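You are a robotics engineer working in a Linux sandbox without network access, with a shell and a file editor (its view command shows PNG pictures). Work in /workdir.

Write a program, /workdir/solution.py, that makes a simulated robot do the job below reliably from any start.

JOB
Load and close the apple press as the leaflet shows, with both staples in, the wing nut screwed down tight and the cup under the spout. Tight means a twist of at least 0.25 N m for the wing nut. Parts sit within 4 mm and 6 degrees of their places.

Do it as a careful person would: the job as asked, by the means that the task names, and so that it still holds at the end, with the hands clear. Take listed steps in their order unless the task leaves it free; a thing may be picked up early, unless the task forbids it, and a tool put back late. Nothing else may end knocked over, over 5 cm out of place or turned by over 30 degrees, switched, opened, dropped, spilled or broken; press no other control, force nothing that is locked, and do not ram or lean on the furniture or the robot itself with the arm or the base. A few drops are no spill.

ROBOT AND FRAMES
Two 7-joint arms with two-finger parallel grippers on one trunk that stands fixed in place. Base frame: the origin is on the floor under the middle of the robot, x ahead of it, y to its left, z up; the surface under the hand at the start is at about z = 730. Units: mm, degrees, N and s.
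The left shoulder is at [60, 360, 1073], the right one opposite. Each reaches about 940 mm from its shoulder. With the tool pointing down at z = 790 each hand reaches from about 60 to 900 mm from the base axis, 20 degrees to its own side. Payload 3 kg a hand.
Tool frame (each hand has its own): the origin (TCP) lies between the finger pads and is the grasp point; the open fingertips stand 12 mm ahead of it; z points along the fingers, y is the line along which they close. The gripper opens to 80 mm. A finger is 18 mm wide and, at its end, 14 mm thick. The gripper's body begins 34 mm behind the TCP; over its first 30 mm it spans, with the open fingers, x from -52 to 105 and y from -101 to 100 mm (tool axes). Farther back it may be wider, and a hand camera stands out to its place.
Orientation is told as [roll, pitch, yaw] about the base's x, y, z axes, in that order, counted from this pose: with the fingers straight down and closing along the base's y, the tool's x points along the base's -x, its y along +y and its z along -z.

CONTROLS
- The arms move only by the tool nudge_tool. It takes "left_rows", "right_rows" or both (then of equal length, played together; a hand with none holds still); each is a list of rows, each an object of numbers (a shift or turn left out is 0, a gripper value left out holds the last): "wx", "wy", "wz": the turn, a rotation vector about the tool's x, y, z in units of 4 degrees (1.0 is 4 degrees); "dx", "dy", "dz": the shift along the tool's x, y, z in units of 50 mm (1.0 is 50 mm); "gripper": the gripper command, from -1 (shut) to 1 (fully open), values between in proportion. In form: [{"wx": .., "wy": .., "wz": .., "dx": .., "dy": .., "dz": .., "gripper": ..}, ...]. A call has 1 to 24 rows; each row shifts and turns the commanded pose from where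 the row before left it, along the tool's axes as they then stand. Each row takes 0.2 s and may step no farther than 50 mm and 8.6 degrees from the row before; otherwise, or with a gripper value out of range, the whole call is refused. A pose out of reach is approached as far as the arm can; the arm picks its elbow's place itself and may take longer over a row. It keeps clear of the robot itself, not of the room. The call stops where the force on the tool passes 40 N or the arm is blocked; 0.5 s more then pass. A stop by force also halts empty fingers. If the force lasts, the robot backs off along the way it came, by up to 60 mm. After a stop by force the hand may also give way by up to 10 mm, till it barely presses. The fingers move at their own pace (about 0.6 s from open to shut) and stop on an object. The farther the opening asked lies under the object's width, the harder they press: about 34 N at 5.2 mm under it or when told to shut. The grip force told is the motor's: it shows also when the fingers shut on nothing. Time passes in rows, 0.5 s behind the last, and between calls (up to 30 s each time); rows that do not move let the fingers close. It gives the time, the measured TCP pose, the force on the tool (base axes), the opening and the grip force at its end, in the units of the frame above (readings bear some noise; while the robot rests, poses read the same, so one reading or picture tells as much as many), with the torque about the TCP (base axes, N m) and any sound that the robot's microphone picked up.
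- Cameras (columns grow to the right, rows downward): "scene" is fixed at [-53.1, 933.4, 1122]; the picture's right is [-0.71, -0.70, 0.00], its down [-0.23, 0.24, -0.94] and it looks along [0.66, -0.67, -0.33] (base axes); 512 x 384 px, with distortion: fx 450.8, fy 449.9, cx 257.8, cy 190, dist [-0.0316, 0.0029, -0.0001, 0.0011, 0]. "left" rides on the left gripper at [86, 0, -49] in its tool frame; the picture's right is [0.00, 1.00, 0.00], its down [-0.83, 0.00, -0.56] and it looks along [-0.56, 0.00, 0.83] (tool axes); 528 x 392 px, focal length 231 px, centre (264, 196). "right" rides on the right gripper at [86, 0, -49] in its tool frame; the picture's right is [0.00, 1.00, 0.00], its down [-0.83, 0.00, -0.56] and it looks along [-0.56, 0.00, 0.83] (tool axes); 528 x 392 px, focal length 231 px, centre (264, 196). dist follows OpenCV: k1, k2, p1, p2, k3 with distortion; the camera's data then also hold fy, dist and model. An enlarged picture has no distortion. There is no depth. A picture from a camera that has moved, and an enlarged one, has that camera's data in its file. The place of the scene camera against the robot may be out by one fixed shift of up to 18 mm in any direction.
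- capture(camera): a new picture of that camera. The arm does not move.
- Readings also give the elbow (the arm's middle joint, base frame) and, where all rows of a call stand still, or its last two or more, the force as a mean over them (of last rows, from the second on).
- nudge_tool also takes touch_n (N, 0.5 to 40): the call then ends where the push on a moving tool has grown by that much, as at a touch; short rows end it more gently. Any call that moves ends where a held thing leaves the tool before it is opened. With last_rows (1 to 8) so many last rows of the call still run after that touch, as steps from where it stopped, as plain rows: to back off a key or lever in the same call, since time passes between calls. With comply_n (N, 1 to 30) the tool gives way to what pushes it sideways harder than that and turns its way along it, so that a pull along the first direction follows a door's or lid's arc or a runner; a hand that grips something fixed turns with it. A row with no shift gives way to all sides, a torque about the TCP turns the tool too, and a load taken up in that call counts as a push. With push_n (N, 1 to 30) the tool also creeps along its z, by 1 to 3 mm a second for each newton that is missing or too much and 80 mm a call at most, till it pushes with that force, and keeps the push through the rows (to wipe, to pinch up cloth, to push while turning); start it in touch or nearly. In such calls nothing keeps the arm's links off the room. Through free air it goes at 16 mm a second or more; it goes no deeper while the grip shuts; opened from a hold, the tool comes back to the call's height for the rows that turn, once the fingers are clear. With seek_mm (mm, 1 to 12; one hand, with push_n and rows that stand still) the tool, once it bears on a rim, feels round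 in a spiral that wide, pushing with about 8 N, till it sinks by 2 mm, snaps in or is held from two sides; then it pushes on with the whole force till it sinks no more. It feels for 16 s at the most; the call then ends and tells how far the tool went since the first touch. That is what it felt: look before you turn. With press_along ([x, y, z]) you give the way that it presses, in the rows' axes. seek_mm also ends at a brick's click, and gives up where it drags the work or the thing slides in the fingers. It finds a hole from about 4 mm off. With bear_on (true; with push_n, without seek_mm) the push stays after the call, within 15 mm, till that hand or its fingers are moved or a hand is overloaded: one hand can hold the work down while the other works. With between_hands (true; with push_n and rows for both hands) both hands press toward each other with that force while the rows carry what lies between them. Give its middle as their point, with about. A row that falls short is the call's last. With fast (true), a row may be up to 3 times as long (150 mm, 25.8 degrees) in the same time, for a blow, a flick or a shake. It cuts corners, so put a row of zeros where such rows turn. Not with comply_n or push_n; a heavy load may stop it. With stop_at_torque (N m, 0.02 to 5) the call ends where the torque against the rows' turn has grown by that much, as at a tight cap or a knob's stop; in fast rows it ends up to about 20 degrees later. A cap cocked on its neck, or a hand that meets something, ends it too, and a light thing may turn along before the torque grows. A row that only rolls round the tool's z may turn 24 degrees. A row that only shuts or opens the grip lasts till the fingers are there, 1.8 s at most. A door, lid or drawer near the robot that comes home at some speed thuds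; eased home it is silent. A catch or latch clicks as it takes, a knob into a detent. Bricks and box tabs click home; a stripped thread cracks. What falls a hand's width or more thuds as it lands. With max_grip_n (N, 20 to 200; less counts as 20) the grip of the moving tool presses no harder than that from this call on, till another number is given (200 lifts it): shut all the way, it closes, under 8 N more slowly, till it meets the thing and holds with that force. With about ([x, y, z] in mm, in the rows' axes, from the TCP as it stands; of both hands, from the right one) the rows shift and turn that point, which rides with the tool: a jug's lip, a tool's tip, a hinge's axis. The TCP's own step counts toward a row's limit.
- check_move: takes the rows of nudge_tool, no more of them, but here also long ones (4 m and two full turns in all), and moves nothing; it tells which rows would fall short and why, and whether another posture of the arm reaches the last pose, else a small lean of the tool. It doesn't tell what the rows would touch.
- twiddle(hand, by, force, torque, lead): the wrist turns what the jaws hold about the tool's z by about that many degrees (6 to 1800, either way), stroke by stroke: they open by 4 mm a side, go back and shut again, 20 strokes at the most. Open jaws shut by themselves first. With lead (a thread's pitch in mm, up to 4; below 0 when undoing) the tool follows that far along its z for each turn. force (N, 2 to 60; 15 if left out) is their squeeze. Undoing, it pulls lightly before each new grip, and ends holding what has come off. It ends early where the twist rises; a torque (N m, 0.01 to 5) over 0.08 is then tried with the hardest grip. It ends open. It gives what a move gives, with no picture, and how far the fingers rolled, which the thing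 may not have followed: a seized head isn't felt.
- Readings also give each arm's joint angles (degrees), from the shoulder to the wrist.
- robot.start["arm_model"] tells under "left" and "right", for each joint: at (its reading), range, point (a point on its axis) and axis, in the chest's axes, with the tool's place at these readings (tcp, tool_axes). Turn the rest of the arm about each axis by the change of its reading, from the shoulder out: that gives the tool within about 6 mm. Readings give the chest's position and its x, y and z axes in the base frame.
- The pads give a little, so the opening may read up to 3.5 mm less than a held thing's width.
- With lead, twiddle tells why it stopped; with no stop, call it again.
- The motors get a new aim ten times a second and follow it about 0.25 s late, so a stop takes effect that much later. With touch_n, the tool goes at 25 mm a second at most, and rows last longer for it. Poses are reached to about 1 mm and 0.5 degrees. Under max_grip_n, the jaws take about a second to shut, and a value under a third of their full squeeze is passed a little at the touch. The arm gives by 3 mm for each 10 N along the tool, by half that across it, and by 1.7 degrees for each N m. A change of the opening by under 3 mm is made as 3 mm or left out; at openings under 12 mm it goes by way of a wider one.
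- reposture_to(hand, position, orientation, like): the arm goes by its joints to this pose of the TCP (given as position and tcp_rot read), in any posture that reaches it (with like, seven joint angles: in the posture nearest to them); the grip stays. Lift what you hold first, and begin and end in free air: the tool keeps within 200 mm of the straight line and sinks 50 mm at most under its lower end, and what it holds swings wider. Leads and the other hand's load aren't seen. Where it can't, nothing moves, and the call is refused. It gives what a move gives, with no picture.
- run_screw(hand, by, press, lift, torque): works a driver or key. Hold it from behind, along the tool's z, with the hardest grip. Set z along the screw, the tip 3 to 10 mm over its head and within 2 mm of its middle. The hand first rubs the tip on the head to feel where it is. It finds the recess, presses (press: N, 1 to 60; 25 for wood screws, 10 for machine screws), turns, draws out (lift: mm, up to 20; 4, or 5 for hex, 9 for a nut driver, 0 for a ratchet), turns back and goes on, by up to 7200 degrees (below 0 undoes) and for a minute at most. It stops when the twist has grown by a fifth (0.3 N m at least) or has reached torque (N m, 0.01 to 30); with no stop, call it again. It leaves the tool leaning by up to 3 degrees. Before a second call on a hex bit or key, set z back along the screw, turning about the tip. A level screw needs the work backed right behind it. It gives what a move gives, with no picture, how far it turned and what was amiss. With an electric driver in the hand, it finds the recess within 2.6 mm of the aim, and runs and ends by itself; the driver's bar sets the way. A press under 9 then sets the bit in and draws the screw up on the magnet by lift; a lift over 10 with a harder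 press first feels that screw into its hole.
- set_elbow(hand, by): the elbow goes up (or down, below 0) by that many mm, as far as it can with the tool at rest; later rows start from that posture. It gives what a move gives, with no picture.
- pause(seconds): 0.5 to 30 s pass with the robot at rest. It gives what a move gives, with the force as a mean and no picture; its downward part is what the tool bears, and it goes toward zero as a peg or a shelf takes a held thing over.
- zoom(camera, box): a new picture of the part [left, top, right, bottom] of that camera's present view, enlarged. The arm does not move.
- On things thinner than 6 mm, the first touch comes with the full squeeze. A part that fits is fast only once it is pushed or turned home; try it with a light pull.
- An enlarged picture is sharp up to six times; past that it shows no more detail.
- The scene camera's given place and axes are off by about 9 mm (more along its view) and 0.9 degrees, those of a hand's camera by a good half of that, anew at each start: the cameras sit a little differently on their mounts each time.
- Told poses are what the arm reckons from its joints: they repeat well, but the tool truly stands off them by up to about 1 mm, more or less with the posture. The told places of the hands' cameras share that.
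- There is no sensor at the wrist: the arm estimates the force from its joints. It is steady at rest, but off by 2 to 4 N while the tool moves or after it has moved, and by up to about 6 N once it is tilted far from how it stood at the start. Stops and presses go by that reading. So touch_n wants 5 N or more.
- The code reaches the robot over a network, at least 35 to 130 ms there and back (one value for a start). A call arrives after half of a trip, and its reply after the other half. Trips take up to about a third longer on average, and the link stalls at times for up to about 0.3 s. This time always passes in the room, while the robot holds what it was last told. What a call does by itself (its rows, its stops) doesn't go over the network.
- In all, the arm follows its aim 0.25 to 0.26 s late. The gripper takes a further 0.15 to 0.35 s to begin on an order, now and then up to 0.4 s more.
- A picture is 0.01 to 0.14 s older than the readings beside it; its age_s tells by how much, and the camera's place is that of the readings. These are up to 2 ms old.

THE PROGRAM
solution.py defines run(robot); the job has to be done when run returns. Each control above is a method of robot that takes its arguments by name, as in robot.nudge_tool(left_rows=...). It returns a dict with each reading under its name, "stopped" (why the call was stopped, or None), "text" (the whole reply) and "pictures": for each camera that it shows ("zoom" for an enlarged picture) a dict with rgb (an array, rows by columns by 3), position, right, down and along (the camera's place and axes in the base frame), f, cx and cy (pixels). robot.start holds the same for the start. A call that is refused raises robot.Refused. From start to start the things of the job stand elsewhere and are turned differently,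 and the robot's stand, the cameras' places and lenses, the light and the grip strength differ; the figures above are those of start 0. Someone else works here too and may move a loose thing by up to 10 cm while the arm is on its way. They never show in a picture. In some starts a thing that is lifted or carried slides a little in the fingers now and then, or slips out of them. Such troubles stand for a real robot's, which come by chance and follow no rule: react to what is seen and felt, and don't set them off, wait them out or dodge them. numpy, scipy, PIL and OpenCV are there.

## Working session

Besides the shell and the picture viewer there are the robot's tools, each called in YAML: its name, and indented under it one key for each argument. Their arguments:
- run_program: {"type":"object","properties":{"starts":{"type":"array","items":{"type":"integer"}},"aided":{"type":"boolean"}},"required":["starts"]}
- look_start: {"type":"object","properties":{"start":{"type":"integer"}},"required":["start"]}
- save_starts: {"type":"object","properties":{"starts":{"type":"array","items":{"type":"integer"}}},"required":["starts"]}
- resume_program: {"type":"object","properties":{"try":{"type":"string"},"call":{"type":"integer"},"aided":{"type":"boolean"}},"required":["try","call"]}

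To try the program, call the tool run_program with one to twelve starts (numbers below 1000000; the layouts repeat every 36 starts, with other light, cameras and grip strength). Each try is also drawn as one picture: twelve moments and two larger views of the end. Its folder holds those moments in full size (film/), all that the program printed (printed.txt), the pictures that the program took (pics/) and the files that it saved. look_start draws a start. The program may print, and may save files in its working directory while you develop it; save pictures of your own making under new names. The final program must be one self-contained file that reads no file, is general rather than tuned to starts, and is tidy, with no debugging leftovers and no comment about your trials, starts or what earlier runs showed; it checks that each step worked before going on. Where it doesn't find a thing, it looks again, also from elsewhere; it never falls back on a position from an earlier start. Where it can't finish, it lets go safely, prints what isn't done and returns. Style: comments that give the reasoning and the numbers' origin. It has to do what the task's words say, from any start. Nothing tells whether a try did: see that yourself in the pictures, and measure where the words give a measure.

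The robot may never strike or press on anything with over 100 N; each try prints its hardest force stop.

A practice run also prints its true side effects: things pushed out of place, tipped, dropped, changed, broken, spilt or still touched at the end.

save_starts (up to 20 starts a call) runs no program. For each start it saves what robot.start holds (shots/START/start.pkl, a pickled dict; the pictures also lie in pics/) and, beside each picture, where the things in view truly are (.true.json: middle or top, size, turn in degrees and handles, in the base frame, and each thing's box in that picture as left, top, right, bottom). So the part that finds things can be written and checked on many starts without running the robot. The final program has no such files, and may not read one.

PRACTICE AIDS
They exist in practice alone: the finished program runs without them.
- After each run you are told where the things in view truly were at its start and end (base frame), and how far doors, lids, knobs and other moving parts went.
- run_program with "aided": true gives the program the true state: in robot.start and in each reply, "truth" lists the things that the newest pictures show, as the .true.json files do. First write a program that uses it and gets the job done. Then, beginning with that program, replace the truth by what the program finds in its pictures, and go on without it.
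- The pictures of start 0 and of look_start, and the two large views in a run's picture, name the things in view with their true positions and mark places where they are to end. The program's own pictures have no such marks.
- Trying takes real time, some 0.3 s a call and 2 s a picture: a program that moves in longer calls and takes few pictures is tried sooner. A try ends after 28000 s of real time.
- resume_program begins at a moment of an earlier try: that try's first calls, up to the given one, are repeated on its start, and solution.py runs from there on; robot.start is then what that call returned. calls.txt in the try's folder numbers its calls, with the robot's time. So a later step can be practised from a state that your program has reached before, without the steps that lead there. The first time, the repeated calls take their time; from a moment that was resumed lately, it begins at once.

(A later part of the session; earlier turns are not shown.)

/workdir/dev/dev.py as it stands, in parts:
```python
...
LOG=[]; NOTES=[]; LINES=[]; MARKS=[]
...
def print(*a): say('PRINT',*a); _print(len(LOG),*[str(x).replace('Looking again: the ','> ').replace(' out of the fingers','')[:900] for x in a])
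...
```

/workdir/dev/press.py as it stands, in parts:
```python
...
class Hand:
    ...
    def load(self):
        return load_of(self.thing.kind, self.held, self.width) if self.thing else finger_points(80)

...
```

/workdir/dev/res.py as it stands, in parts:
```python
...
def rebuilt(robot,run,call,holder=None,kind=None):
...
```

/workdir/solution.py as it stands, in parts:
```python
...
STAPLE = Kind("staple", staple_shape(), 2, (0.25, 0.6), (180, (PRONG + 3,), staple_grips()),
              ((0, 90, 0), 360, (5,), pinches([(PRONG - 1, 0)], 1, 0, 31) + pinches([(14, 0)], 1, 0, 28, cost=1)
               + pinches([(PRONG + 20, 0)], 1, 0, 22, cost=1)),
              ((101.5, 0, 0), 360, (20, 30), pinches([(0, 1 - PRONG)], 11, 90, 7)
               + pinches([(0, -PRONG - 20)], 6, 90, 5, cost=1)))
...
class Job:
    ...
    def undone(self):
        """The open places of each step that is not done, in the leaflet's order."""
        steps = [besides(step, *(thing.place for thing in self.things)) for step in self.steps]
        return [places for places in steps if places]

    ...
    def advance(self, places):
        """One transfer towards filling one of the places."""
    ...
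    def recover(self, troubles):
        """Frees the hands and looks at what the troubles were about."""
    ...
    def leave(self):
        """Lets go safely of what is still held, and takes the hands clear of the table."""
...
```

```bash
cd /workdir && cat dev/src/20_parts.py
```

```text
# ---------------------------------------------------------------- the parts
# Sizes are measured in enlarged pictures of the parts. Each frame lies on the part's
# foot; for half-round parts in the middle of the full circle, the part towards +y.
# The stand's frame lies on the table under the screw, x towards the spout.

BASE_TOP, SPOUT_FOOT, TRAY_FLOOR, DISC_TOP, SCREW_TOP = 18.0, 70.4, 76.0, 80.0, 248.0
BAG_HEIGHT, BASKET_HEIGHT, LUG_TOP = 74.0, 88.0, 74.0
BOARD_THICKNESS, BLOCK_HEIGHT, PLATE_HEIGHT = 12.0, 22.0, 20.0
STAVE_PITCH, HOLE_X, HOLE_Y, RING_X = 16.15, 95.0, 12.0, 146.0
PRONG, HOLDER_TOP, HOLDER_SEAT = 30.0, 34.0, 31.0


def stand_shape(plain=False):
    # Base board, tray, spout and screw; the ring that marks the cup's place, and the tray's inner rim.
    return Shape([Solid(box(-109.2, 189.4, -109.4, 109.4, 0, BASE_TOP - 0.6), plain),
                  Solid(lathe([(103, 72), (103, 89.8)], count=48), plain),
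                  Solid(box(102, 129, -12, 12, SPOUT_FOOT, 89.8), plain),
                  Solid(lathe([(7.9, DISC_TOP), (7.9, SCREW_TOP - 2.5), (6, SCREW_TOP - 0.5)], count=20))],
                 [circle(radius, BASE_TOP + 0.4, RING_X) for radius in (28.7, 31.3)] + [circle(98.9, 90, count=48)])


def bag_shape():
    # Radius, flat side and height of its sections; they are 2 % narrower than a circle's segment.
    profile = [(66.2, 18.2, 0), (71.4, 14.4, 6), (72.1, 14.8, 20), (71.9, 15.1, 66), (70.1, 16.1, 71), (66.1, 18.1, 74),
               (60, 21, BAG_HEIGHT + 0.5)]
    return Shape([Solid(np.vstack([segment(*ring) for ring in profile]) * [0.979, 1, 1])])


def basket_shape():
    # Eleven staves, and at each end a lug with a hole for a staple's prong.
    staves = [Solid(apply(upright(0, 0, 0, 90 + k * STAVE_PITCH), box(75.3, 83, -8.6, 8.6, 0, BASKET_HEIGHT - 0.2)))
              for k in range(-5, 6)]
    lugs = [Solid(box(83, 103.8, 4.1, 19.7, 58, LUG_TOP) * [side, 1, 1]) for side in (1, -1)]
    return Shape(staves + lugs, [circle(3.5, LUG_TOP + 0.2, side * HOLE_X, HOLE_Y, 16) for side in (1, -1)])


def staple_shape():
    # Two pointed prongs, their bridge, and a tab to hold it by.
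    prongs = [Solid(lathe([(1.1, 0), (2.4, 5), (2.4, PRONG + 1)], y=side * 11.6, count=12)) for side in (1, -1)]
    return Shape(prongs + [Solid(box(-3.5, 3.5, -15.6, 15.6, PRONG + 0.9, PRONG + 6)),
                           Solid(box(-1.9, 1.9, -10.7, 10.7, PRONG + 6, PRONG + 30))])


def holder_shape():
    return Shape([Solid(box(-18, 18, -55, 55, 0, HOLDER_TOP - 0.5)), Solid(box(-28, 28, -60, 60, 0, 2.5))])


def board_shape():
    plank = np.vstack([segment(73.8, 2.2, z) for z in (0, BOARD_THICKNESS - 0.4)])
    return Shape([Solid(plank), Solid(box(-19.6, 19.6, 34.4, 48.5, BOARD_THICKNESS - 0.4, 27.2))])


def block_shape():
    return Shape([Solid(box(-11.7, 11.7, -49.5, 49.5, 0, BLOCK_HEIGHT - 0.4))])


def plate_shape():
    return Shape([Solid(lathe([(44.1, 0), (44.1, 5.6)])), Solid(lathe([(17, 5.6), (17, PLATE_HEIGHT)]))],
                 [circle(8.8, PLATE_HEIGHT + 0.2)])


def nut_shape():
    wings = [Solid(lathe([(radius, side * a), (radius, side * b)], count=16)[:, [2, 0, 1]] + [0, 0, 18])
             for side in (1, -1) for radius, a, b in ((5.6, 17, 45), (8.4, 45, 58))]
    return Shape([Solid(lathe([(18, 0), (18, 30)]))] + wings, [circle(8, 30.2)])


def cup_shape():
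    return Shape([Solid(lathe([(22.9, 0), (27.1, 44.5)]))], [circle(23.9, 44.7)])


def leaflet_shape():
    # An A3 card that leans back on a prop; x runs along its lower edge, y backwards.
    return Shape([Solid(np.vstack([box(-211, 211, -88, -86, 0, 0), box(-211, 211, 58, 60, 258, 258)])),
                  Solid(np.vstack([box(-200, 200, -80, 88, 0, 0), box(-200, 200, 56, 57, 248, 248)]), plain=True)])


# ---------------------------------------------------------------- the gripper and its grips

DOWN = np.diag([-1.0, 1.0, -1.0])  # the tool's axes at roll = pitch = yaw = 0
# A hand camera in the tool's frame, from the task.
CAMERA = frame((86, 0, -49), Rotation.from_matrix([[0, -0.827, -0.562], [1, 0, 0], [0, -0.562, 0.827]]).as_matrix())
SIGHT = rot([0, -24, 0])[:, 2]  # the middle of what the camera sees past the fingers
SCOOP = 40.0  # the roll at which the gripper's body is 6 mm above the table when an open finger is on it

# Tool frame; from the task's figures and from pictures taken by the other hand.
# A finger's y counts from its pad.
FINGER = Shape([Solid(box(-8.6, 8.6, 0, 9.5, -6, 9.6)), Solid(box(-8.6, 8.6, 9.6, 14.5, -6, 9.6)),
                Solid(np.vstack([box(-8.6, 8.6, 8.4, 15.9, -6, -6), box(-11, 11, 17.5, 25, -23.4, -23.4)])),
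                Solid(box(-11, 11, 12.5, 25, -40, -23.4), plain=True)])
HOUSING = Shape([Solid(np.vstack([box(-19, 19, -102, 101, -35, -35), box(-25, 25, -104, 101, -112, -112)])),
                 Solid(box(-52, -28, -17, 17, -77, -40)),
                 Solid(box(74, 108, -14, 14, -70, -33)),
                 Solid(np.vstack([box(74, 80, -5, 5, -68, -56), box(22, 28, -5, 5, -108, -96)])),
                 Solid(lathe([(46, -105), (46, -260)], count=12)),
                 Solid(box(-40, 40, -90, -40, -152, -108))])
FINGER_POINTS = np.vstack([FINGER.surface(4), Solid(box(-9, 9, 0, 14, 9, 12)).surface(4)])  # it touches 12 mm ahead
HOUSING_POINTS = HOUSING.surface(9)


def finger_points(opening):
    one = FINGER_POINTS + [0, opening / 2, 0]
    return np.vstack([one, one * [1, -1, 1]])


def in_hand(points, opening, swell):
    """Which points, in the tool's frame, lie in the gripper, grown by swell."""
    folded = np.c_[points[:, 0], np.abs(points[:, 1]) - opening / 2, points[:, 2]]
    return HOUSING.holds(points, swell) | FINGER.holds(folded, swell)


def tool_axes(heading, lean, roll=0.0):
    """The hand leans towards the heading, the camera on its upper side; below 0 away from it."""
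    return rot([0, 0, heading]) @ rot([roll, 0, 0]) @ rot([0, lean, 0]) @ DOWN


class Grip:
    """A way to hold a part: the tool's frame in the part's. Low cost means a surer hold.

    A grip that is rolled or skewed against the part's faces, which may themselves slant, gets to more
    places. The part may then turn between the pads, so such a grip is not exact: it only serves to move it aside.
    width is the part's between the pads, span the room that it takes between them before they shut.
    way is the direction in which the fingers leave the part as it lies; they come in along the same line.
    """

    def __init__(self, x, y, tip, heading, lean, width, cost=0.0, roll=0.0, skew=0.0, exact=True, slant=0.0, way=UP):
        # tip is the height of the fingers' lowest corner: 12 mm ahead of the TCP, 9 mm aside.
        depth = 12 * np.cos(np.radians(lean)) + 9 * abs(np.sin(np.radians(lean)))
        self.tool = frame((x, y, tip + depth), tool_axes(heading + skew, lean, slant + roll))
        self.width, self.lean, self.roll, self.skew, self.way, self.rest = width, lean, roll, skew, way, None
        self.span = width / np.cos(np.radians(skew)) + 18 * np.tan(np.radians([abs(skew), abs(roll)])).sum()
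        self.exact = exact and not roll and not skew
        self.cost = cost + abs(lean) / 60 + abs(roll) / 8 + abs(skew) / 18

    def way_out(self, pose):
        """The way in the base frame, for a part at this pose; it tilts along if that lies askew."""
        return (pose @ inv(self.rest.frame))[:3, :3] @ self.way

    def before(self, pose, distance):
        """The tool's frame this far before it gets to a part at this pose."""
        return shifted(pose @ self.tool, *distance * self.way_out(pose))

    def swung(self, pose):
        """Where a skewed grip may turn the part to while the jaws shut."""
        middle = apply(pose, self.tool[:3, 3])
        return frame(middle, rot([0, 0, self.skew])) @ frame(-middle) @ pose


def bag_grips():
    # Across the bag. At the press the inner finger has to pass the screw, hence off the middle.
    for x, heading, lean in itertools.product((0, 26, -26), (0, 180), (0, 15, -15, 25, -25, 35, 45)):
        back = np.sqrt(72 ** 2 - max(abs(x) - 9, 0) ** 2)
        yield Grip(x, (15 + back) / 2, 46 + max(lean - 30, 0) / 4, heading, lean, back - 15, abs(x) / 40)
    # At the edge of the reach also nearer to an end, where the two faces are askew anyway.
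    for x, heading, lean in itertools.product((0, 26, -26, 44, -44), (0, 180), (0, -30, 30, 45)):
        back, wedge = np.sqrt(72 ** 2 - x ** 2), np.degrees(np.arcsin(x / 72)) / 2
        for roll, skew in itertools.product((0, 12, -12, 22, -22), (0, 15, -15, 30, -30)):
            yield Grip(x, (15 + back) / 2, 54, heading, lean, back - 14, abs(x) / 25, roll, skew - wedge, exact=False)


def basket_grips():
    # On the top of one stave; the middle ones carry the half in balance. At the press
    # only 10 mm of it stand above the bag, so the shallow grip is for taking it from there.
    for k, flip, lean in itertools.product(range(-5, 6), (0, 180), (0, -25, 25, 45, 52)):
        x, y, _ = apply(upright(0, 0, 0, k * STAVE_PITCH), [0, 79.2, 0])
        for depth, cost in ((15, 0), (8.5, 2)):
            cost += 0.15 * k * k
            yield Grip(x, y, BASKET_HEIGHT - depth, k * STAVE_PITCH + flip, lean, 9, cost, exact=abs(k) < 5)


def arch_grips():
    # Arch up, its weight would twist it out of a grip on a lug. So one finger goes in under the arch, from an open
    # end, and the pads take the last two staves at their seam, which slants by 17 degrees. The more the hand leans,
    # the deeper the pads get before its body meets the arch; at the half's top end the lug is in their way.
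    for side, (lean, depth) in itertools.product((1, -1), ((35, 1), (45, 7))):
        yield Grip(73.9 * side, -depth, 9, 90, lean, 9, (7 - depth) / 6, slant=-17 * side, way=(0, 0.9, 0.44))
        yield Grip(73.9 * side, -BASKET_HEIGHT, 9, -90, lean, 9, 2, slant=17 * side, way=(0, -0.9, 0.44))


def staple_grips():
    # By the tab's narrow sides the gripper's long body passes beside the screw.
    # The more the hand leans, the less of the prongs its camera sees.
    for (x, tip), heading, lean in itertools.product(((2, 11), (-2, 11), (0, 16)), (0, 180), (0, -15, -30, 20, 40)):
        yield Grip(x, 0, PRONG + tip, heading, lean, 22, max(lean, 0) / 40 + (tip - 11) / 20)
    for heading, lean in itertools.product((90, -90), (0, -25, 25, 45)):
        yield Grip(0, 0, PRONG + 11, heading, lean, 5, 1.0)
    # At the edge of the reach, to lay it down nearer by.
    for heading, lean in itertools.product(range(0, 360, 90), (-42, 58)):
        yield Grip(0, 0, PRONG + 13, heading, lean, 5 if heading % 180 else 22, 1.0, exact=False)


def board_grips():
    # By the handle, lengthwise or across.
    for flip, lean in itertools.product((0, 180), (0, -20, 20, -35, 35, 45)):
        yield Grip(0, 41.4, BOARD_THICKNESS + 2, 90 + flip, lean, 39.5)
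        for x in (0, 10, -10):
            yield Grip(x, 41.4, BOARD_THICKNESS + 2, flip, lean, 14.5, 0.2 + abs(x) / 40)


def block_grips():
    # At 23 mm off the middle the inner finger has the most room between the screw and a board's handle.
    for y, heading, lean in itertools.product((0, 14, -14, 23, -23, 29, -29), (90, -90), (0, -24, 24, -35, 35, 45)):
        yield Grip(0, y, 3, heading, lean, 24, abs(y) / 40)
    # Next to the press or the leaflet, the gripper's long body has to turn or tilt away.
    for y, heading, lean, side in itertools.product((0, 32, -32), (90, -90), (0, -35, 35), (1, -1)):
        for roll, skew in ((0, 30), (0, 45), (15, 0), (15, 30), (-15, 30)):
            yield Grip(0, y, 13 if roll else 3, heading, lean, 24, abs(y) / 40, side * roll, side * skew)


def plate_grips():
    for heading, lean in itertools.product(range(0, 360, 30), (0, -20, 20, 35)):
        yield Grip(0, 0, 7.5, heading, lean, 34)


def plate_scoops():
    # Upside down it shows only its disc, which is wider than the jaws open. So the hand rolls,
    # and its lower finger comes down to the table 8 mm beside the rim, to go under it (see Flip).
    for heading, side in itertools.product(range(0, 360, 30), (1, -1)):
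        x, y, _ = rot([0, 0, heading]) @ [0, -29.5 * side, 0]
        yield Grip(x, y, 33, heading, 0, 80, exact=False, slant=SCOOP * side)


def nut_grips():
    # By the hub; the wings pass out between the fingers up to 40 degrees askew.
    for flip, askew, tip in itertools.product((0, 180), (0, 20, -20, 40, -40), (9, 18)):
        for lean, roll in ((0, 0), (-25, 0), (25, 0), (0, 15), (0, -15)):
            yield Grip(0, 0, tip, flip + askew, lean, 36, abs(askew) / 50 + (tip - 9) / 20, roll, exact=not lean)


def cup_grips():
    # A high grip, a little off the middle, keeps the hand clearer of the spout.
    for heading in range(0, 360, 15):
        for lean in (0, -15, -28, -40, 20, 40, 58):
            yield Grip(0, 0, 19, heading, lean, 52.5)
        for lean in (0, -10, -21):
            yield Grip(*rot([0, 0, heading])[:2, 0] * -5, 33, heading, lean, 53.5, 0.6)


def pinches(spots, tip, heading, width, slant=0.0, cost=0.0):
    """Grips on a part that has tipped over, at spots which leave room for the other hand."""
    return [Grip(x, y, tip, heading + flip, lean, width, cost, roll, skew, slant=slant * np.cos(np.radians(flip)))
            for (x, y), flip, lean in itertools.product(spots, (0, 180), (0, -20, 20, 40))
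            for roll, skew in ((0, 0), (0, 25), (0, -25), (0, 45), (0, -45), (18, 0), (-18, 0))]


def drag_grips(spot, cost):
    """Fingers that end 3 mm above a spot, to bear on it."""
    for heading, lean in itertools.product(range(0, 360, 30), (0, -24, 20, -40, 40)):
        yield Grip(*spot + [0, 0, 3], heading, lean, 0, cost)
    # The upper finger of the open and rolled hand reaches 30 mm further than the shut tips do.
    for heading, side in itertools.product(range(0, 360, 15), (1, -1)):
        tcp = spot + [0, 0, 3] - tool_axes(heading, 0, SCOOP * side) @ [0, 40 * side, 12]
        yield Grip(*tcp - [0, 0, 12], heading, 0, 80, cost + 2, slant=SCOOP * side)


class Rest:
    """A way for a part to lie on something level; turn takes it there from upright.

    period is the turn about the vertical after which it looks the same, 0 if it is round, and
    levels are the heights at which its section is telling. The grips are given as it lies.
    """

    def __init__(self, shape, turn, period, levels, grips=()):
        axes = rot(turn)
        self.frame = frame((0, 0, -(shape.corners @ axes[2]).min()), axes)
        self.centred = shifted(self.frame, *-(axes @ shape.middle)[:2])
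        self.period, self.yaws, self.levels = period, range(0, period or 10, 10), levels
        self.choices = list(itertools.product(HANDS, grips := list(grips)))
        for grip in grips:
            grip.tool, grip.rest = inv(self.frame) @ grip.tool, self

    def at(self, x, y, z, yaw):
        """The part's frame when it lies like this, its middle over a point."""
        return upright(x, y, z, yaw) @ self.centred

    def tilt(self, pose):
        return tilt_of(pose @ inv(self.frame))


class Kind:
    """A sort of part. tint is its colour against the table's (see View.tints); its first rest is upright."""

    def __init__(self, name, shape, count, tint, upright_rest, *other_rests):
        self.name, self.shape, self.count, self.tint = name, shape, count, tint
        self.upright = Rest(shape, (0, 0, 0), *upright_rest)
        self.rests = [self.upright] + [Rest(shape, *rest) for rest in other_rests]
        self.points = shape.surface(9)
        self.core = np.vstack([0.6 * solid.surface(9) + 0.4 * solid.middle for solid in shape.solids])


# The rests follow from each shape: the faces, and pairs of edges, on which it can come to lie.
FINGERTIP = Kind("finger", FINGER, 2, None, (360, ()))
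GRIPPER = Kind("gripper", HOUSING, 2, None, (360, ()))
STAND = Kind("stand", stand_shape(), 1, (1.1, 0.18), (360, (17, 86)))
RING = Kind("ring", stand_shape(plain=True), 1, None, (360, ()))  # the stand, seen by the mark for the cup
LEAFLET = Kind("leaflet", leaflet_shape(), 1, None, (360, (2,)))
LEAFLET.upright.yaws = range(-120, -55, 5)  # it faces its reader
HOLDER = Kind("staple holder", holder_shape(), 1, (0.23, 0.38), (180, (33,)))
BAG = Kind("bag", bag_shape(), 2, (0.12, 0.26), (360, (25, 62), bag_grips()),
           ((90, 0, 0), 360, (20,), pinches([(30, -37), (-30, -37)], 18, 0, BAG_HEIGHT)),
           ((-90, 0, 0), 360, (54,), pinches([(30, 37), (-30, 37)], 27, 0, BAG_HEIGHT)))
BASKET = Kind("basket half", basket_shape(), 2, (0.25, 0.25), (360, (40, 86), basket_grips()),
              ((-90, 0, 0), 360, (6, 72), pinches([(79, 25)], 64, 90, 10, 9) + pinches([(-79, 25)], 64, 90, 10, -9)),
              ((90, 0, 0), 360, (10, 74), arch_grips()),
              ((0, 180, 0), 360, (40, 86),
               [grip for grip in basket_grips() if grip.cost < 1.1 and abs(grip.lean) < 50]))
STAPLE = Kind("staple", staple_shape(), 2, (0.25, 0.6), (180, (PRONG + 3,), staple_grips()),
              ((0, 90, 0), 360, (5,), pinches([(PRONG - 1, 0)], 1, 0, 31) + pinches([(14, 0)], 1, 0, 28, cost=1)
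               + pinches([(PRONG + 20, 0)], 1, 0, 22, cost=1)),
              ((101.5, 0, 0), 360, (20, 30), pinches([(0, 1 - PRONG)], 11, 90, 7)
               + pinches([(0, -PRONG - 20)], 6, 90, 5, cost=1)))
BOARD = Kind("board", board_shape(), 2, (0.15, 0.29), (360, (11,), board_grips()),
             # A finger has to keep out of the notch for the screw, 20 mm wide, in the middle of the straight edge.
             ((154, 0, 0), 360, (22,), pinches([(21, -36.6), (-21, -36.6)], 13, 0, 70.5, -13)),
             ((90, 0, 0), 360, (12, 44), pinches([(42, -6), (-42, -6)], 40, 0, BOARD_THICKNESS)),
             ((-90, 0, 0), 360, (32, 70), pinches([(45, 6), (-45, 6)], 54, 0, BOARD_THICKNESS)))
BLOCK = Kind("block", block_shape(), 4, (0.25, 0.15), (180, (21,), block_grips()),
             ((0, 90, 0), 180, (23,), pinches([(11, 34), (11, -34)], 4, 90, BLOCK_HEIGHT)))
PLATE = Kind("thrust plate", plate_shape(), 1, (-0.55, 0.13), (0, (5,), plate_grips()),
             ((180, 0, 0), 0, (19,), plate_scoops()))
NUT = Kind("wing nut", nut_shape(), 1, (0.9, 0.08), (180, (18,), nut_grips()),
           ((90, 0, 0), 360, (18,), pinches([(33, -18), (-33, -18)], 7, 0, 11)
            + pinches([(0, -15)], 7, 0, 30) + pinches([(0, -1)], 7, 90, 36, cost=1)),
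           ((180, 0, 0), 180, (12,), pinches([(33, 0), (-33, 0)], 2, 0, 11) + pinches([(0, 0)], 9, 0, 36)))
CUP = Kind("cup", cup_shape(), 1, (-0.02, -0.07), (0, (43,), cup_grips()),
           ((0, 84.6, 0), 360, (25,), pinches([(13, 0)], 14, 0, 49)),
           ((0, 180, 0), 0, (43,), [grip for heading in (0, 60, 120) for grip in pinches([(0, 0)], 27, heading, 48)]))


class Thing:
    """A part and where it is believed to be; place is set once it sits on the press."""

    def __init__(self, kind, pose):
        self.kind, self.pose, self.place, self.detours = kind, pose, None, 0
        self.clearness = 1.0  # how well it shows from near by, against other things

    def middle(self):
        return apply(self.pose, self.kind.shape.middle)

    @property
    def rest(self):
        return min(self.kind.rests, key=lambda rest: rest.tilt(self.pose))

    @property
    def askew(self):
        return self.rest.tilt(self.pose) > 0.01

    @property
    def rocks(self):
        """Whether it may have tipped onto a round side, where it can come to rest at any tilt."""
        return self.kind in (BAG, BASKET, BOARD, NUT) and self.rest is not self.kind.upright

    def keep_above_table(self):
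        """A fit that is free to tilt may reach a little into the table, where no plan would find room for it."""
        self.pose = shifted(self.pose, z=max(TABLE - apply(self.pose, self.kind.shape.corners)[:, 2].min(), 0))

    def slack(self, shift):
        """The spread (see Body) if it may be off by about this much. What lies level is kept level."""
        turn, askew = min(shift, 60 * shift / self.kind.shape.radius), self.askew
        return shift, shift, askew, askew, askew, turn if self.rest.period or askew else 0

    def reach(self, eye, rays):
        """How far each ray from the eye gets before it comes within 1 mm of the thing."""
        reach = np.full(len(rays), np.inf)
        near = norm(np.cross(rays, self.middle() - eye), axis=1) < self.kind.shape.radius + 1
        if near.any():
            reach[near] = self.kind.shape.reach(apply(inv(self.pose), eye), rays[near] @ self.pose[:3, :3], 1.0)
        return reach


def fingers_at(tool, opening):
    return [Thing(FINGERTIP, tool @ upright(0, 0, 0, yaw) @ frame((0, opening / 2, 0))) for yaw in (0, 180)]


class Place:
    """Where a part goes, in the stand's frame.

    It comes in level from the offset entry, at the height rise above the place, and
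    then sinks. It may stop short by fall: where the fingers find no room, or the thread begins.
    """

    def __init__(self, kind, pose, entry=(0, 0), rise=20.0, fall=0.0, period=None):
        self.kind, self.pose, self.entry, self.rise, self.fall = kind, pose, entry, rise, fall
        self.period = kind.upright.period if period is None else period

    def poses(self):
        return [self.pose @ upright(0, 0, 0, yaw) for yaw in range(0, 360, self.period or 30)]


def leaflet_steps():
    """The leaflet's steps 2 to 10; x and y are scaled off its view from above."""
    boards = DISC_TOP + BAG_HEIGHT
    lower = boards + BOARD_THICKNESS
    upper = lower + BLOCK_HEIGHT
    plate = upper + BLOCK_HEIGHT
    nut = plate + PLATE_HEIGHT
    sides = (1, -1)
    # The ways in keep each part off the screw and clear of the tray's rim or of the layer below.
    # The bags go a little further out, since the basket can only push them inwards.
    return [[Place(BAG, upright(0, 0.5 * s, DISC_TOP, 90 - 90 * s), (0, 45 * s), 25) for s in sides],
            [Place(BASKET, upright(0, 0, TRAY_FLOOR, 90 - 90 * s), (0, 60 * s), 30, fall=8) for s in sides],
            [Place(STAPLE, upright(HOLE_X * s, 0, TRAY_FLOOR + LUG_TOP - PRONG, 0), (15 * s, 0), PRONG + 8)
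             for s in sides],
            [Place(BOARD, upright(0, 0, boards, 90 - 90 * s), (0, 40 * s), 42) for s in sides],
            [Place(BLOCK, upright(40 * s, 0, lower, 0), (20 * s, 0), 28) for s in sides],
            [Place(BLOCK, upright(0, 30 * s, upper, 90), (0, 25 * s), 15) for s in sides],
            [Place(PLATE, upright(0, 0, plate, 0), rise=SCREW_TOP - plate + 8)],
            [Place(NUT, upright(0, 0, nut, 0), rise=SCREW_TOP - nut + 8, fall=SCREW_TOP - nut - 6, period=0)],
            [Place(CUP, upright(RING_X, 0, BASE_TOP, 0), (16, 0), 4)]]
```

```bash
cd /workdir && cat tmp/bt.py; cat dev/res.py; cat dev/x7.py; cat tmp/s365.py; cat tmp/e2.py
```

```text
# bag drops: heading before the drop against the true heading after it
import sys,glob,re,pickle,os; sys.path.insert(0,'/workdir/dev')
from press import *
for d in sorted(glob.glob('/workdir/runs/0[2-6]*_start*')):
    if not os.path.exists(d+'/dev.txt') or not os.path.exists(d+'/log.pkl'): continue
    T=open(d+'/dev.txt').read(); ev=re.findall(r'^(\d+) PRINT.*the bag (was DROPPED|slipped)',T,re.M)
    if not ev: continue
    try: LOG,NOTES,*_=pickle.load(open(d+'/log.pkl','rb'))
    except Exception as e: print(d,e); continue
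    for c,how in ev:
        c=int(c); m=re.search(r'^(\d+) look around bag \[(.*?)\]',T[T.index(f'\n{c} PRINT'):],re.M)
        if not m: continue
        at=np.array(eval(m[2])); note=[n for n in NOTES if n[0]>int(m[1])][0]
        bags=[p for k,p,pl in note[6] if k=='bag' and not pl]
        if not bags: print(d[-12:],c,'no bag in notes'); continue
        before=min(bags,key=lambda p:norm(apply(p,BAG.shape.middle)[:2]-at[:2]))
        others=[apply(p,BAG.shape.middle) for k,p,pl in note[6] if k=='bag' and p is not before]
        tr=[t for tool,a,r in LOG[note[0]-1:note[0]+14] if tool=='capture' for t in r.get('truth') or [] if t['name']=='pomace bag' and all(norm(np.array(t['centre'])-o)>15 for o in others)]
        if not tr: print(d[-12:],c,'no truth'); continue
        t=tr[-1]; f=re.search(r'find bag \d+ s \[\((?:np.float64\()?([\d.]+)\)?, (\d),.*?err \[.*?\] (\S+) tilt (\S+?)\'',T[T.index(f'\n{c} PRINT'):])
        print(d[-12:],c,how[:5],'h',round(at[2]-767),'turned',round(wrap(t['yaw']-yaw_of(before))),'tilt',t['tilt'],'moved',round(norm(np.array(t['centre'])[:2]-at[:2])),'| found',f and f.groups())

# resume with the job's state rebuilt from a logged try (DEV ONLY)
def rebuilt(robot,run,call,holder=None,kind=None):
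    L,N,model,M=pickle.load(open(f'/workdir/runs/{run}/log.pkl','rb'))
    KINDS={k.name:k for k in SEARCH_ORDER}; rd={}
    for _,_,d in L[:call]: rd.update(d)
    rd.update(robot.start); rd['arm_model']=model; link=LogLink(robot); link.readings=rd
    JOB[0]=job=DevJob(link); job.table=[m for m in M if m[0]<=call][-1][4]
    for n in N:
        c=job.hands[n[1]].camera; c.pose,c.tint=n[4],n[5]
        if n[0]<=call: last=n
    job.things=[Thing(KINDS[a],b) for a,b,c in last[6]]
    for t,(a,b,c) in zip(job.things,last[6]):
        if c: t.place=min((p for s in job.steps for p in s if p.kind is t.kind),key=lambda p:_Job.misfit(job,t,p))
    if holder:
        h=job.hands[holder]; assert last[1]==holder
        h.thing=min(job.loose(kind),key=lambda t:norm(t.middle()-last[2][:3,3])); h.held=inv(last[2])@h.thing.pose
        h.grip=min((g for _,g in kind.upright.choices),key=lambda g:sum(apart(g.tool,inv(h.held)))); h.check_hold()
    return job
_repo=Hand.reposture
def reposture(self,goal,joints):
    try: _repo(self,goal,joints); print('repo ok',f1(goal[:3,3],0),f1(joints,0),f1(self.joints,0))
    except Refusal: print('repo REFUSED from',f1(self.pose[:3,3],0),f1(self.joints,0),'to',f1(goal[:3,3],0),f1(joints,0)); raise
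Hand.reposture=reposture
def run(robot):
    job=rebuilt(robot,*STATE); hand=job.hands[STATE[2]]
    try: TEST(job,hand)
    except Exception: print(traceback.format_exc()[-700:])

def run(robot):
    print(robot.start["text"])
    for cam in ("scene", "left", "right"):
        robot.capture(camera=cam)
from ar7 import *
th,table,pl=state('067_start365',330); stand=[t for t in th if t.kind is STAND][0]
part=[t for t in th if t.kind is STAPLE and not t.place][0]
step=[s for s in leaflet_steps() if s[0].kind is STAPLE][0]
print(apply(inv(stand.pose),part.middle()), (inv(stand.pose)@part.pose)[:3,:3])
t0=time.time(); plans=pl.choose(th,[part],[Goal(p,pc,stand) for pc in step[1:] for p in pc.poses()],table)
print(len(plans),time.time()-t0)
for p in sorted(plans,key=lambda p:p.cost)[:5]: print(type(p.goal).__name__,round(p.cost,1),p.hand,p.grip.lean,apply(inv(stand.pose),(part.pose@p.grip.tool)[:3,3]),apply(inv(stand.pose),apply(p.goal.at(),STAPLE.shape.middle)))
# compact end truth on stdin: tag, then letter x y yaw ... (S stand H half G bag B board T staple L lower U upper P plate C cup N nut); heights checked by eye
import sys,re; src=open('/workdir/tmp/end.py').read(); exec(src[:src.index("if sys.argv[1]=='-'")])
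K=dict(S=('press stand',854),H=('basket half',850),G=('pomace bag',847),B=('press board',898),T=('basket staple',880),L=('press block',907),U=('press block',929),P=('thrust plate',950),C=('juice cup',770),N=('wing nut',975))
for l in sys.stdin:
    if l.strip(): report(l.split()[0],[(K[m[0]][0],[float(m[1]),float(m[2]),K[m[0]][1]],float(m[3] or 0)) for m in re.findall(r'([A-Z])(-?\d+) (-?\d+)(?: (-?\d+))?',l)])
```

```bash
cd /workdir && cat dev/dev.py && cat dev/cfg7.py && cat dev/cfg4.py && cat dev/x6.py && cat dev/build.sh && grep -n "" runs/067_start365/dev.txt | sed -n '/^[0-9]*:3[0-4][0-9] /p' | cut -c1-220 | head -30
```

```text
# ======================================================= DEV ONLY
import pickle, traceback, time
KN={'press stand':(STAND,(40,0)),'basket half':(BASKET,(0,44)),'pomace bag':(BAG,(0,43.5)),'press board':(BOARD,(0,37.7)),'basket staple':(STAPLE,(0,0)),'press block':(BLOCK,(0,0)),'thrust plate':(PLATE,(0,0)),'juice cup':(CUP,(0,0)),'wing nut':(NUT,(0,0))}
LOG=[]; NOTES=[]; LINES=[]; MARKS=[]
DROPS={}   # kind name -> list of (height, shift, tilt) used on successive takes of upright parts
SHIFTS={}  # kind name -> list of (x, y, releases without the check for strays) used on successive placings
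def f1(v,n=1): return np.round(np.array(v,float),n).tolist()
def say(*a): LINES.append(' '.join(map(str,(len(LOG),)+a)))
_print=print
def print(*a): say('PRINT',*a); _print(len(LOG),*[str(x).replace('Looking again: the ','> ').replace(' out of the fingers','')[:900] for x in a])
class LogLink(Link):
    truth=None
    def call(self,tool,**a):
        r=super().call(tool,**a); d=dict(r)
        if d.get('pictures'):
            d['pictures']={k:{**v,'rgb':cv2.imencode('.jpg',v['rgb'],[1,97,cv2.IMWRITE_JPEG_SAMPLING_FACTOR,cv2.IMWRITE_JPEG_SAMPLING_FACTOR_444])[1]} for k,v in d['pictures'].items()} if tool=='capture' else {}
        LOG.append((tool,a,d))
        if tool=='capture': self.truth=r.get('truth')
        if r.get('stopped') and 'by as much as was asked' not in r['stopped']: say('      stopped:',r['stopped'][:130])
        if tool=='check_move' and 'every row is in reach' not in r['text']: say('      check:',r['text'][:300])
        if tool=='reposture_to': say('      reposture',a['hand'],'LOADED' if JOB[0].hands[a['hand']].thing else '')
        for line in r['text'].split('\n'):
            if 'sound' in line.lower() or 'heard' in line.lower(): say('      ',line)
        return r
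JOB=[None]
def terr(thing):
    tr=JOB[0].hands['left'].link.truth or []
    c=[t for t in tr if t['name'] in KN and KN[t['name']][0] is thing.kind]
    if not c: return ''
    m=apply(thing.pose,(*KN[c[0]['name']][1],thing.kind.shape.middle[2])); t=min(c,key=lambda t:norm(t['centre']-m))
    return f"err {f1(m-t['centre'])} {round(wrap(yaw_of(thing.pose)-t['yaw'],thing.kind.upright.period or 1e-9),1)} tilt {round(tilt_of(thing.pose),1)}/{t['tilt']}"
_locate=locate
def locate(views,things,scene,spreads,pivot=None,starts=None,least=25,margin=0.04):
    thing=things[0]; p=thing.pose; m=thing.middle(); r=_locate(views,things,scene,spreads,pivot,starts,least,margin); tag='held' if spreads is IN_HAND else 'loc'
    if pivot is not None or thing.kind in (RING,JOB[0].kind) or (r is not None and r<0.5):
        say('    ',tag,thing.kind.name,r and round(r,2),support(views,things,scene)[1],'by',f1(thing.middle()-m),round(apart(p,thing.pose)[1],1),terr(thing))
    return r
_look=Hand.look
def look(self):
    v=_look(self); NOTES.append((len(LOG),self.name,self.pose,self.width,self.camera.pose.copy(),self.camera.tint,[(t.kind.name,t.pose.copy(),bool(t.place)) for t in JOB[0].things])); v.note=len(NOTES)-1; return v
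Hand.look=look
_lower=Hand.lower
def lower(self,pose,fall=0.0):
    r=_lower(self,pose,fall); say('     lower',r,f1(self.pose[:3,3]-self.tool_for(pose)[:3,3]),'w',self.width,'F',f1(self.reading('wrist_force')))
    if not r: print('high',self.thing.kind.name)
    return r
Hand.lower=lower
_grasp=Hand.grasp
def grasp(self,thing,grip):
    off=apart(self.pose,thing.pose@grip.tool)[0]; _grasp(self,thing,grip); say('     grasp',self.name,'w',self.width,'of',round(grip.width,1),'off',round(off,1),'F',f1(self.reading('wrist_force')))
Hand.grasp=grasp
_find=Finder.find
def find(self,seats=(),fallen=False):
    t=time.time(); r=_find(self,seats,fallen)
    MARKS.append((len(LOG),[v.note for v in self.views],self.kind.name,[(t.kind.name,t.pose.copy(),bool(t.place)) for t in self.known],JOB[0].table,self.window,list(seats),fallen))
    if fallen or len(r)<self.kind.count: say('   find',self.kind.name,round(time.time()-t),'s',[(round(self.merit(t),2),t.kind.rests.index(t.rest),f1(t.middle(),0),terr(t)) for t in r])
    return r
Finder.find=find
class DevJob(Job):
    kind=None
    def transfer(self,plan):
        g=plan.grip; self.kind=plan.thing.kind; go=plan.goal
        say('==',self.kind.name,'rest',self.kind.rests.index(g.rest),plan.hand,'lean',g.lean,'roll',g.roll,'skew',round(g.skew),'cost',round(plan.cost,1),'place' if go.place else f'MEET z{go.at()[2,3]-TABLE:.0f} lean {go.grip.lean} {"place" if go.onward else "TABLE"}' if isinstance(go,Meeting) else f'DRAG {f1((go.at()-plan.thing.pose)[:2,3],0)}' if isinstance(go,Drag) else 'TABLE',f1(plan.thing.middle(),0),'grip',f1(g.tool[:3,3],0),'t',self.hands['left'].link.readings['time_s'])
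        self.plan=plan
        if go.place and SHIFTS.get(self.kind.name) and (s:=SHIFTS[self.kind.name].pop(0)):
            own=go.own; go.own=own@frame((s[0],s[1],0))
            try: super().transfer(plan)
            except Trouble as t:
                if 'off its place' not in str(t): raise
            plan.thing.place,plan.thing.pose=go.place,self.stand.pose@own; self.blind=s[2]; print('SHIFTED',self.kind.name); return
        try: return super().transfer(plan)
        finally: self.kind=None
    def take(self,hand,thing,grip):
        super().take(hand,thing,grip); plan=self.plan
        drops=DROPS.get(plan.thing.kind.name)
        if drops and plan.grip.rest is plan.thing.kind.upright:
            d=drops.pop(0)
            if d:
                rng=np.random.default_rng(int(abs(hand.pose[0,3])*10)); height,share,tilt=d[:3]
                way=plan.path[2:-2]; k=int(share*(len(way)-1)); tool=shifted(way[k] if share else hand.pose,z=height)
                if share: hand.move(*way[:k+1],step=30.)
                hand.move(tool)
                for _ in range(30):
                    a=rng.uniform(0,6.28) if len(d)<4 else np.radians(yaw_of(hand.thing.pose)+d[3]+rng.normal(0,_)); t=frame(tool[:3,3],rot([tilt*np.cos(a),tilt*np.sin(a),0])@tool[:3,:3])
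                    if not tilt or (self.relief(hand).clearance([t,between(tool,t,.5)],np.vstack([HOUSING_POINTS,hand.load()]),6).min()>8 and hand.reaches([t]) and np.isfinite(hand.arm.follow(hand.joints,[[between(tool,t,k/4) for k in range(5)]],self.relief(hand))[1]).all()): hand.move(t); break
                thing=hand.thing; hand.let_go(35); hand.jaws(0); hand.play([{}]*3)
                raise Lost(thing,'was DROPPED')
    blind=0
    def strays(self,views,limit):
        if self.blind>0: self.blind-=len(views)==2; return {}
        return super().strays(views,limit)
    def pin(self,hand,goal,view,aside):
        r=super().pin(hand,goal,view,aside); say('     pin',r,[terr(b) for b in self.all_of(BASKET)])
        if not r: print('pin miss')
        return r
    def misfit(self,thing,place):
        r=super().misfit(thing,place)
        if r<4: say('     misfit',thing.kind.name,round(r,2))
        return r
    def stroke(self,hand):
        r=super().stroke(hand); say('     stroke',r,f1(apply(inv(self.stand.pose),hand.pose[:3,3])),'w',hand.width,'F',f1(hand.reading('wrist_force')),'T',hand.reading('wrist_torque')[2]); return r
    def survey(self):
        say('survey'); super().survey(); say('missing',[k.name for k in self.missing()])
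    def look_around(self,trouble):
        say('look around',trouble.thing.kind.name,f1(trouble.thing.middle(),0)); super().look_around(trouble); say('missing',[k.name for k in self.missing()])
_run,_Job,_Link=run,Job,Link
def traced(action):
    def wrapped(self):
        try: action(self)
        except Trouble: raise
        except Exception: print(traceback.format_exc()[-900:]); raise
    return wrapped
DevJob.work,DevJob.leave=traced(Job.work),traced(Job.leave)
def run(robot):
    global Job,Link
    JOB[0]=job=DevJob(LogLink(robot)); Job,Link=(lambda link:job),(lambda robot:None)
    try: _run(robot)
    finally:
        open('dev.txt','w').write('\n'.join(LINES)+'\n'); pickle.dump((LOG,NOTES,robot.start['arm_model'],MARKS),open('log.pkl','wb'))

_r=np.random.default_rng()
CHANCE={'bag':.45,'basket half':.45,'staple':.45,'board':.45,'block':.3,'thrust plate':.5,'wing nut':.5,'cup':.5}
LEFT=Counter({k.name:k.count for k in SEARCH_ORDER})
_take=DevJob.take
def take(self,hand,thing,grip):
    _take(self,hand,thing,grip); name=thing.kind.name
    if LEFT[name]>0:
        LEFT[name]-=1
        if _r.random()<CHANCE[name]:
            way=self.plan.path[2:-2]
            if not hand.reaches(way): return
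            rows=rows_along(hand.pose,way,30.,7.); n=int(min(3+_r.exponential(5),len(rows)-3)); rows=rows[:n+2]
            if n<2: return
            rows[n-2]['gripper']=float(min((hand.width+30)/40-1,1)); held=hand.held; hand.thing=None
            hand.play(rows); thing.pose=hand.pose@held; hand.jaws(0); hand.play([{}]*3)
            raise Lost(thing,'was DROPPED')
DevJob.take=take
DROPS.update({'bag':[(40,0,55,180),(40,0,55,0)],'basket half':[(50,0,60,0)],'wing nut':[(60,0,50)]})

# go on from a clean try: survey anew, then work till the bags are in
def run(robot):
    L,N,model,M=pickle.load(open('/workdir/runs/061_start357/log.pkl','rb')); rd={}
    for _,_,d in L[:5]: rd.update(d)
    rd.update(robot.start); rd['arm_model']=model; link=LogLink(robot); link.readings=rd; JOB[0]=job=DevJob(link)
    try:
        for hand in job.hands.values(): hand.move(at_height(hand.pose, TABLE + 370))
        job.survey(); job.adopt(); troubles=[]
        for _ in range(16):
            places=job.undone()[0]
            if places[0].kind is not BAG: break
            try: job.recover(troubles) if troubles else job.advance(places)
            except Trouble as t: print(t); troubles.append(t)
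        job.leave()
    except Exception: print(traceback.format_exc()[-900:])
    open('dev.txt','w').write('\n'.join(LINES)+'\n'); pickle.dump((LOG,NOTES,model,MARKS),open('log.pkl','wb'))
#!/bin/bash
cd /workdir; cat dev/src/*.py > dev/press.py; cat dev/press.py "$@" > solution.py; python3 -m py_compile solution.py
140:300        heard: thud
141:302 PRINT Looking again: the staple was DROPPED.
142:305 look around staple [536.0, 509.0, 903.0]
143:323      loc stand 0.65 2383 by [-0.1, 0.2, 0.0] 0.1 err [-0.3, -0.5, -0.3] 0.5 tilt 0.0/0
144:323      misfit basket half 0.41
145:323      misfit staple 0.5
146:323      misfit basket half 0.15
147:323    find staple 21 s [(np.float64(0.93), 1, [543.0, 449.0, 734.0], 'err [-0.6, 0.3, -0.5] -0.1 tilt 90.0/92')]
148:323 missing []
149:323 PRINT Looking again: no grip brings the staple to where it has to go.
150:326 look around staple [543.0, 449.0, 734.0]
151:347      loc stand 0.74 2881 by [-0.2, -0.1, 0.0] 0.1 err [-0.5, -0.6, -0.3] 0.4 tilt 0.0/0
152:347      misfit basket half 0.48
153:347      misfit staple 0.31
154:347      misfit basket half 0.14
155:347 missing []
156:347 PRINT Looking again: no grip brings the staple to where it has to go.
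```

```bash
cd /workdir && sed -n '/^class Drag/,/^class Flip/p' dev/src/30_planning.py && sed -n '/def drags/,/^    def [a-z]*(/p' dev/src/30_planning.py && sed -n '/def draw/,/^    def [a-z_]*(/p' dev/src/40_hands.py; cat tmp/ed.py
```

```text
class Drag(Goal):
    """A pose to which a part is drawn over the table, by fingers that bear on its top."""

    def paths(self, start, grip, load, relief):
        path = [between(start, self.at() @ grip.tool, share) for share in np.linspace(0.1, 1, 10)]
        if all(np.isfinite(relief.crowding(tool, grip.width)) for tool in path):
            yield path, 0.0


class Flip(Goal):
    def drags(self, thing, things, relief, table):
        """Plans that draw a thing over the table to where a grip fits it."""
        shape, middle = thing.kind.shape, thing.middle()
        corners = apply(thing.pose, shape.corners)
        _, width, length = sorted((thing.pose[:3, :3] * np.ptp(shape.corners, axis=0)).T * [1, 1, 0], key=norm)
        ways = np.array([rot([0, 0, turn]) @ length for turn in range(0, 360, 30)]) / norm(length)
        # The first 15 mm are not checked: the thing may touch what it has come to lie against.
        moves = [(k, shifted(thing.pose, *ways[k] * far)) for k in range(12) for far in (30, 60, 100, 150, 200)
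                 if relief.clearance([shifted(thing.pose, *ways[k] * step) for step in range(15, far + 10, 10)],
                                     thing.kind.points, 2).min() > -1
                 and depth_in(table, middle + ways[k] * far) > shape.radius]
        # It may lag behind the fingers; if no grip fits 14 mm short of the goal, a second drag is likely.
        retakes = self.retakes(thing, [pose for _, pose in moves], relief, table)
        short = self.retakes(thing, [shifted(pose, *-14 * ways[k]) for k, pose in moves], relief, table)
        later = [DETOUR * (3 + thing.detours) + min(far + DETOUR, max(far, near)) + apart(thing.pose, pose)[0] / 100
                 for (_, pose), far, near in zip(moves, retakes, short)]
        foot = cv2.convexHull(np.float32(corners[corners[:, 2] < corners[:, 2].min() + 8, :2]))
        own, plans = Relief([thing]), []
        # Close beside the press, the hand only gets at a thing's outer edge.
        shares = [*itertools.product((0, 0.15, -0.15, 0.3, -0.3), [0]), *itertools.product((0, 0.3, -0.3), (0.4, -0.4))]
        for spot in middle + np.dot(shares, [length, width]):
            spot[2] = own.under(spot, 10)
            if spot[2] <= TABLE:  # the hollow of a basket half
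                continue
            # It tips if the push and its weight together, slanted by the friction, meet the table beside its foot.
            steady = [depth_in(foot, (2 * spot + middle) / 3 + FRICTION * (spot[2] - TABLE) * way) > 0 for way in ways]
            narrow = own.under(spot + 6 * ways, 0).min() < spot[2] - 8  # a finger soon slips off a rim
            grips = list(drag_grips(spot, norm((spot - middle)[:2]) / 30 + 4 * DETOUR * narrow))
            for grip in grips:
                grip.tool, grip.rest = inv(thing.pose) @ grip.tool, thing.rest
            takes = self.takes_of(thing, list(itertools.product(HANDS, grips)), things)
            goals = [(Drag(pose), cost) for (k, pose), cost in zip(moves, later) if np.isfinite(cost) and steady[k]]
            plans += self.pair(thing, takes, dict.fromkeys(takes, goals))
        return self.route(plans, relief, tries=100)

    def free_spot(self, hand, grip, thing, relief, table):
        """A goal on the table for a thing that is held already; a little above it if the hand does not get so low."""
        goals = table_goals(thing.kind, grip.rest, relief, table)
        for height in (0, 10, 20, 30):
            for found in self.gives([Goal(goal.at(z=height)) for goal in goals], [(hand, grip)], relief).values():
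                # A way of 300 mm, or a turn of 120 degrees, costs 1.
                costs = {goal: cost + np.dot(apart(goal.at(), thing.pose), [1 / 300, 1 / 120]) for goal, cost in found}
                return min(costs, key=costs.get)
        raise Trouble(f"there is no room to put the {thing.kind.name} down", thing)

    def meetings(self, part, direct, relief):
    def draw(self, goal):
        """Slides what lies under the fingers along; the pads have more friction than the table."""
        rows = [{}] * 5 + rows_along(self.pose, [at_height(goal, self.pose[2, 3])], 5.0, 2.0)
        self.play(rows, push_n=8, press_along=(-self.pose[2, :3]).tolist())
        # The push leaves the commanded pose some millimetres lower than the tool, so the lift may end that short.
        self.play(rows_along(self.pose, [shifted(self.pose, z=HOVER)], 15.0, 8.0))

    def turn_over(self, flip):
class Ed:
    def __init__(s,n):
        import glob; s.p=glob.glob(f'/workdir/dev/src/{n}*.py')[0] if n[0].isdigit() else n; s.s=open(s.p).read()
    def rep(s,a,b):
        assert s.s.count(a)==1,(s.s.count(a),a); s.s=s.s.replace(a,b); s.save(); return s
    def cut(s,a,b,new):
        i=s.s.index(a); j=s.s.index(b,i) if b else len(s.s); s.s=s.s[:i]+new+s.s[j:]; s.save(); return s
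    def save(s): open(s.p,'w').write(s.s)
```

```bash
cd /workdir && cat > dev/x8.py <<'EOF'

def run(robot):
    job=rebuilt(robot,'067_start365',330); troubles=[]
    try:
        for _ in range(12):
            places=job.undone()[0]
            if places[0].kind is not STAPLE: break
            try: job.recover(troubles) if troubles else job.advance(places)
            except Trouble as t: print(t); troubles.append(t)
        job.leave()
    except Exception: print(traceback.format_exc()[-900:])
    print([p[0].kind.name for p in job.undone()])
    open('dev.txt','w').write('\n'.join(LINES)+'\n'); pickle.dump((LOG,NOTES,None,MARKS),open('log.pkl','wb'))
EOF
./dev/build.sh dev/dev.py dev/res.py dev/x8.py; sed -n '318,332p' runs/067_start365/calls.txt | cut -c1-160
```

```text
318 576.0 s capture
319 576.2 s check_move
320 577.8 s nudge_tool
321 579.8 s nudge_tool
322 581.2 s nudge_tool
323 581.2 s capture
324 612.0 s nudge_tool
325 615.0 s nudge_tool
326 618.9 s nudge_tool
327 619.8 s nudge_tool
328 619.9 s check_move
329 623.9 s nudge_tool
330 625.1 s nudge_tool
331 629.7 s nudge_tool
332 629.8 s capture
```

```bash
cd /workdir && sed -i 's/330/332/' dev/x8.py && ./dev/build.sh dev/dev.py dev/res.py dev/x8.py && python3 - <<'EOF'
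import pickle,numpy as np
L,N,model,M=pickle.load(open('/workdir/runs/067_start365/log.pkl','rb'))
n=[n for n in N if n[0]<=332][-1]; print(n[0],[(a,np.round(b[:3,3]).tolist(),c) for a,b,c in n[6] if a=='staple'])
EOF
```

```text
332 [('staple', [546.0, 417.0, 850.0], True), ('staple', [573.0, 452.0, 734.0], False)]
```

resume_program:
  try: "067_start365"
  call: 332
  aided: true

```text
start 365: the program ran to its end; ended at 953 s after 138 calls; force stops 0; side effects: none; picture: runs/068_start365/film.png
truly, at the start (base frame, mm): press stand middle [554.0, 282.0, 854.0], turned -87.0 degrees; basket half middle [339.0, 667.0, 774.0], turned 100.0 degrees; pomace bag middle [838.0, 520.0, 767.0], turned 18.0 degrees; press board middle [642.0, 12.0, 744.0], turned -97.0 degrees; basket staple middle [578.0, 765.0, 764.0], turned -98.0 degrees; press block middle [542.0, 26.0, 741.0], turned -143.0 degrees; press block middle [396.0, -179.0, 741.0], turned 113.0 degrees; basket half middle [641.0, 588.0, 774.0], turned -103.0 degrees; pomace bag middle [827.0, 705.0, 767.0], turned -97.0 degrees; press board middle [755.0, 22.0, 744.0], turned -89.0 degrees; basket staple middle [517.0, 774.0, 764.0], turned -98.0 degrees; press block middle [362.0, 54.0, 741.0], turned 34.0 degrees; press block middle [547.0, -113.0, 741.0], turned -173.0 degrees; thrust plate middle [656.0, -151.0, 740.0], turned -125.0 degrees; juice cup middle [591.0, 859.0, 752.0], turned -90.0 degrees; wing nut middle [804.0, -211.0, 745.0], turned -74.0 degrees
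truly, at the end (base frame, mm): press stand middle [554.0, 282.0, 854.0], turned -87.0 degrees; basket half middle [507.0, 319.0, 850.0], turned 93.0 degrees; pomace bag middle [507.0, 318.0, 847.0], turned 93.0 degrees; press board middle [642.0, 12.0, 744.0], turned -97.0 degrees; basket staple middle [545.0, 417.0, 880.0], turned -91.0 degrees; press block middle [542.0, 26.0, 741.0], turned -143.0 degrees; press block middle [396.0, -179.0, 741.0], turned 113.0 degrees; basket half middle [595.0, 323.0, 850.0], turned -86.0 degrees; pomace bag middle [596.0, 325.0, 847.0], turned -87.0 degrees; press board middle [755.0, 22.0, 744.0], turned -89.0 degrees; basket staple middle [544.0, 449.0, 734.0], turned 6.0 degrees; press block middle [362.0, 54.0, 741.0], turned 34.0 degrees; press block middle [547.0, -113.0, 741.0], turned -173.0 degrees; thrust plate middle [656.0, -151.0, 740.0], turned -125.0 degrees; juice cup middle [591.0, 859.0, 752.0], turned -90.0 degrees; wing nut middle [804.0, -211.0, 745.0], turned -74.0 degrees
5 the left hand ended 77 mm short (stopped in row 4 (left hand): the force on the tool changed by as much as was asked; the commanded pose now lies on the row's line, as far along as the tool got)
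27 the left hand ended 75 mm short (stopped in row 4 (left hand): the force on the tool changed by as much as was asked; the commanded pose now lies on the row's line, as far along as the tool got)
49 the left hand ended 75 mm short (stopped in row 4 (left hand): the force on the tool changed by as much as was asked; the commanded pose now lies on the row's line, as far along as the tool got)
71 the left hand ended 73 mm short (stopped in row 5 (left hand): the force on the tool changed by as much as was asked; the commanded pose now lies on the row's line, as far along as the tool got)
87 repo ok [492.0, 247.0, 1088.0] [17.0, -24.0, 2.0, 145.0, -17.0, 48.0, 58.0] [15.0, -24.0, 3.0, 145.0, -16.0, 48.0, 58.0]
94 the left hand ended 73 mm short (stopped in row 5 (left hand): the force on the tool changed by as much as was asked; the commanded pose now lies on the row's line, as far along as the tool got)
116 the left hand ended 73 mm short (stopped in row 4 (left hand): the force on the tool changed by as much as was asked; the commanded pose now lies on the row's line, as far along as the tool got)
138 ['staple', 'board', 'block', 'block', 'thrust plate', 'wing nut', 'cup']
```

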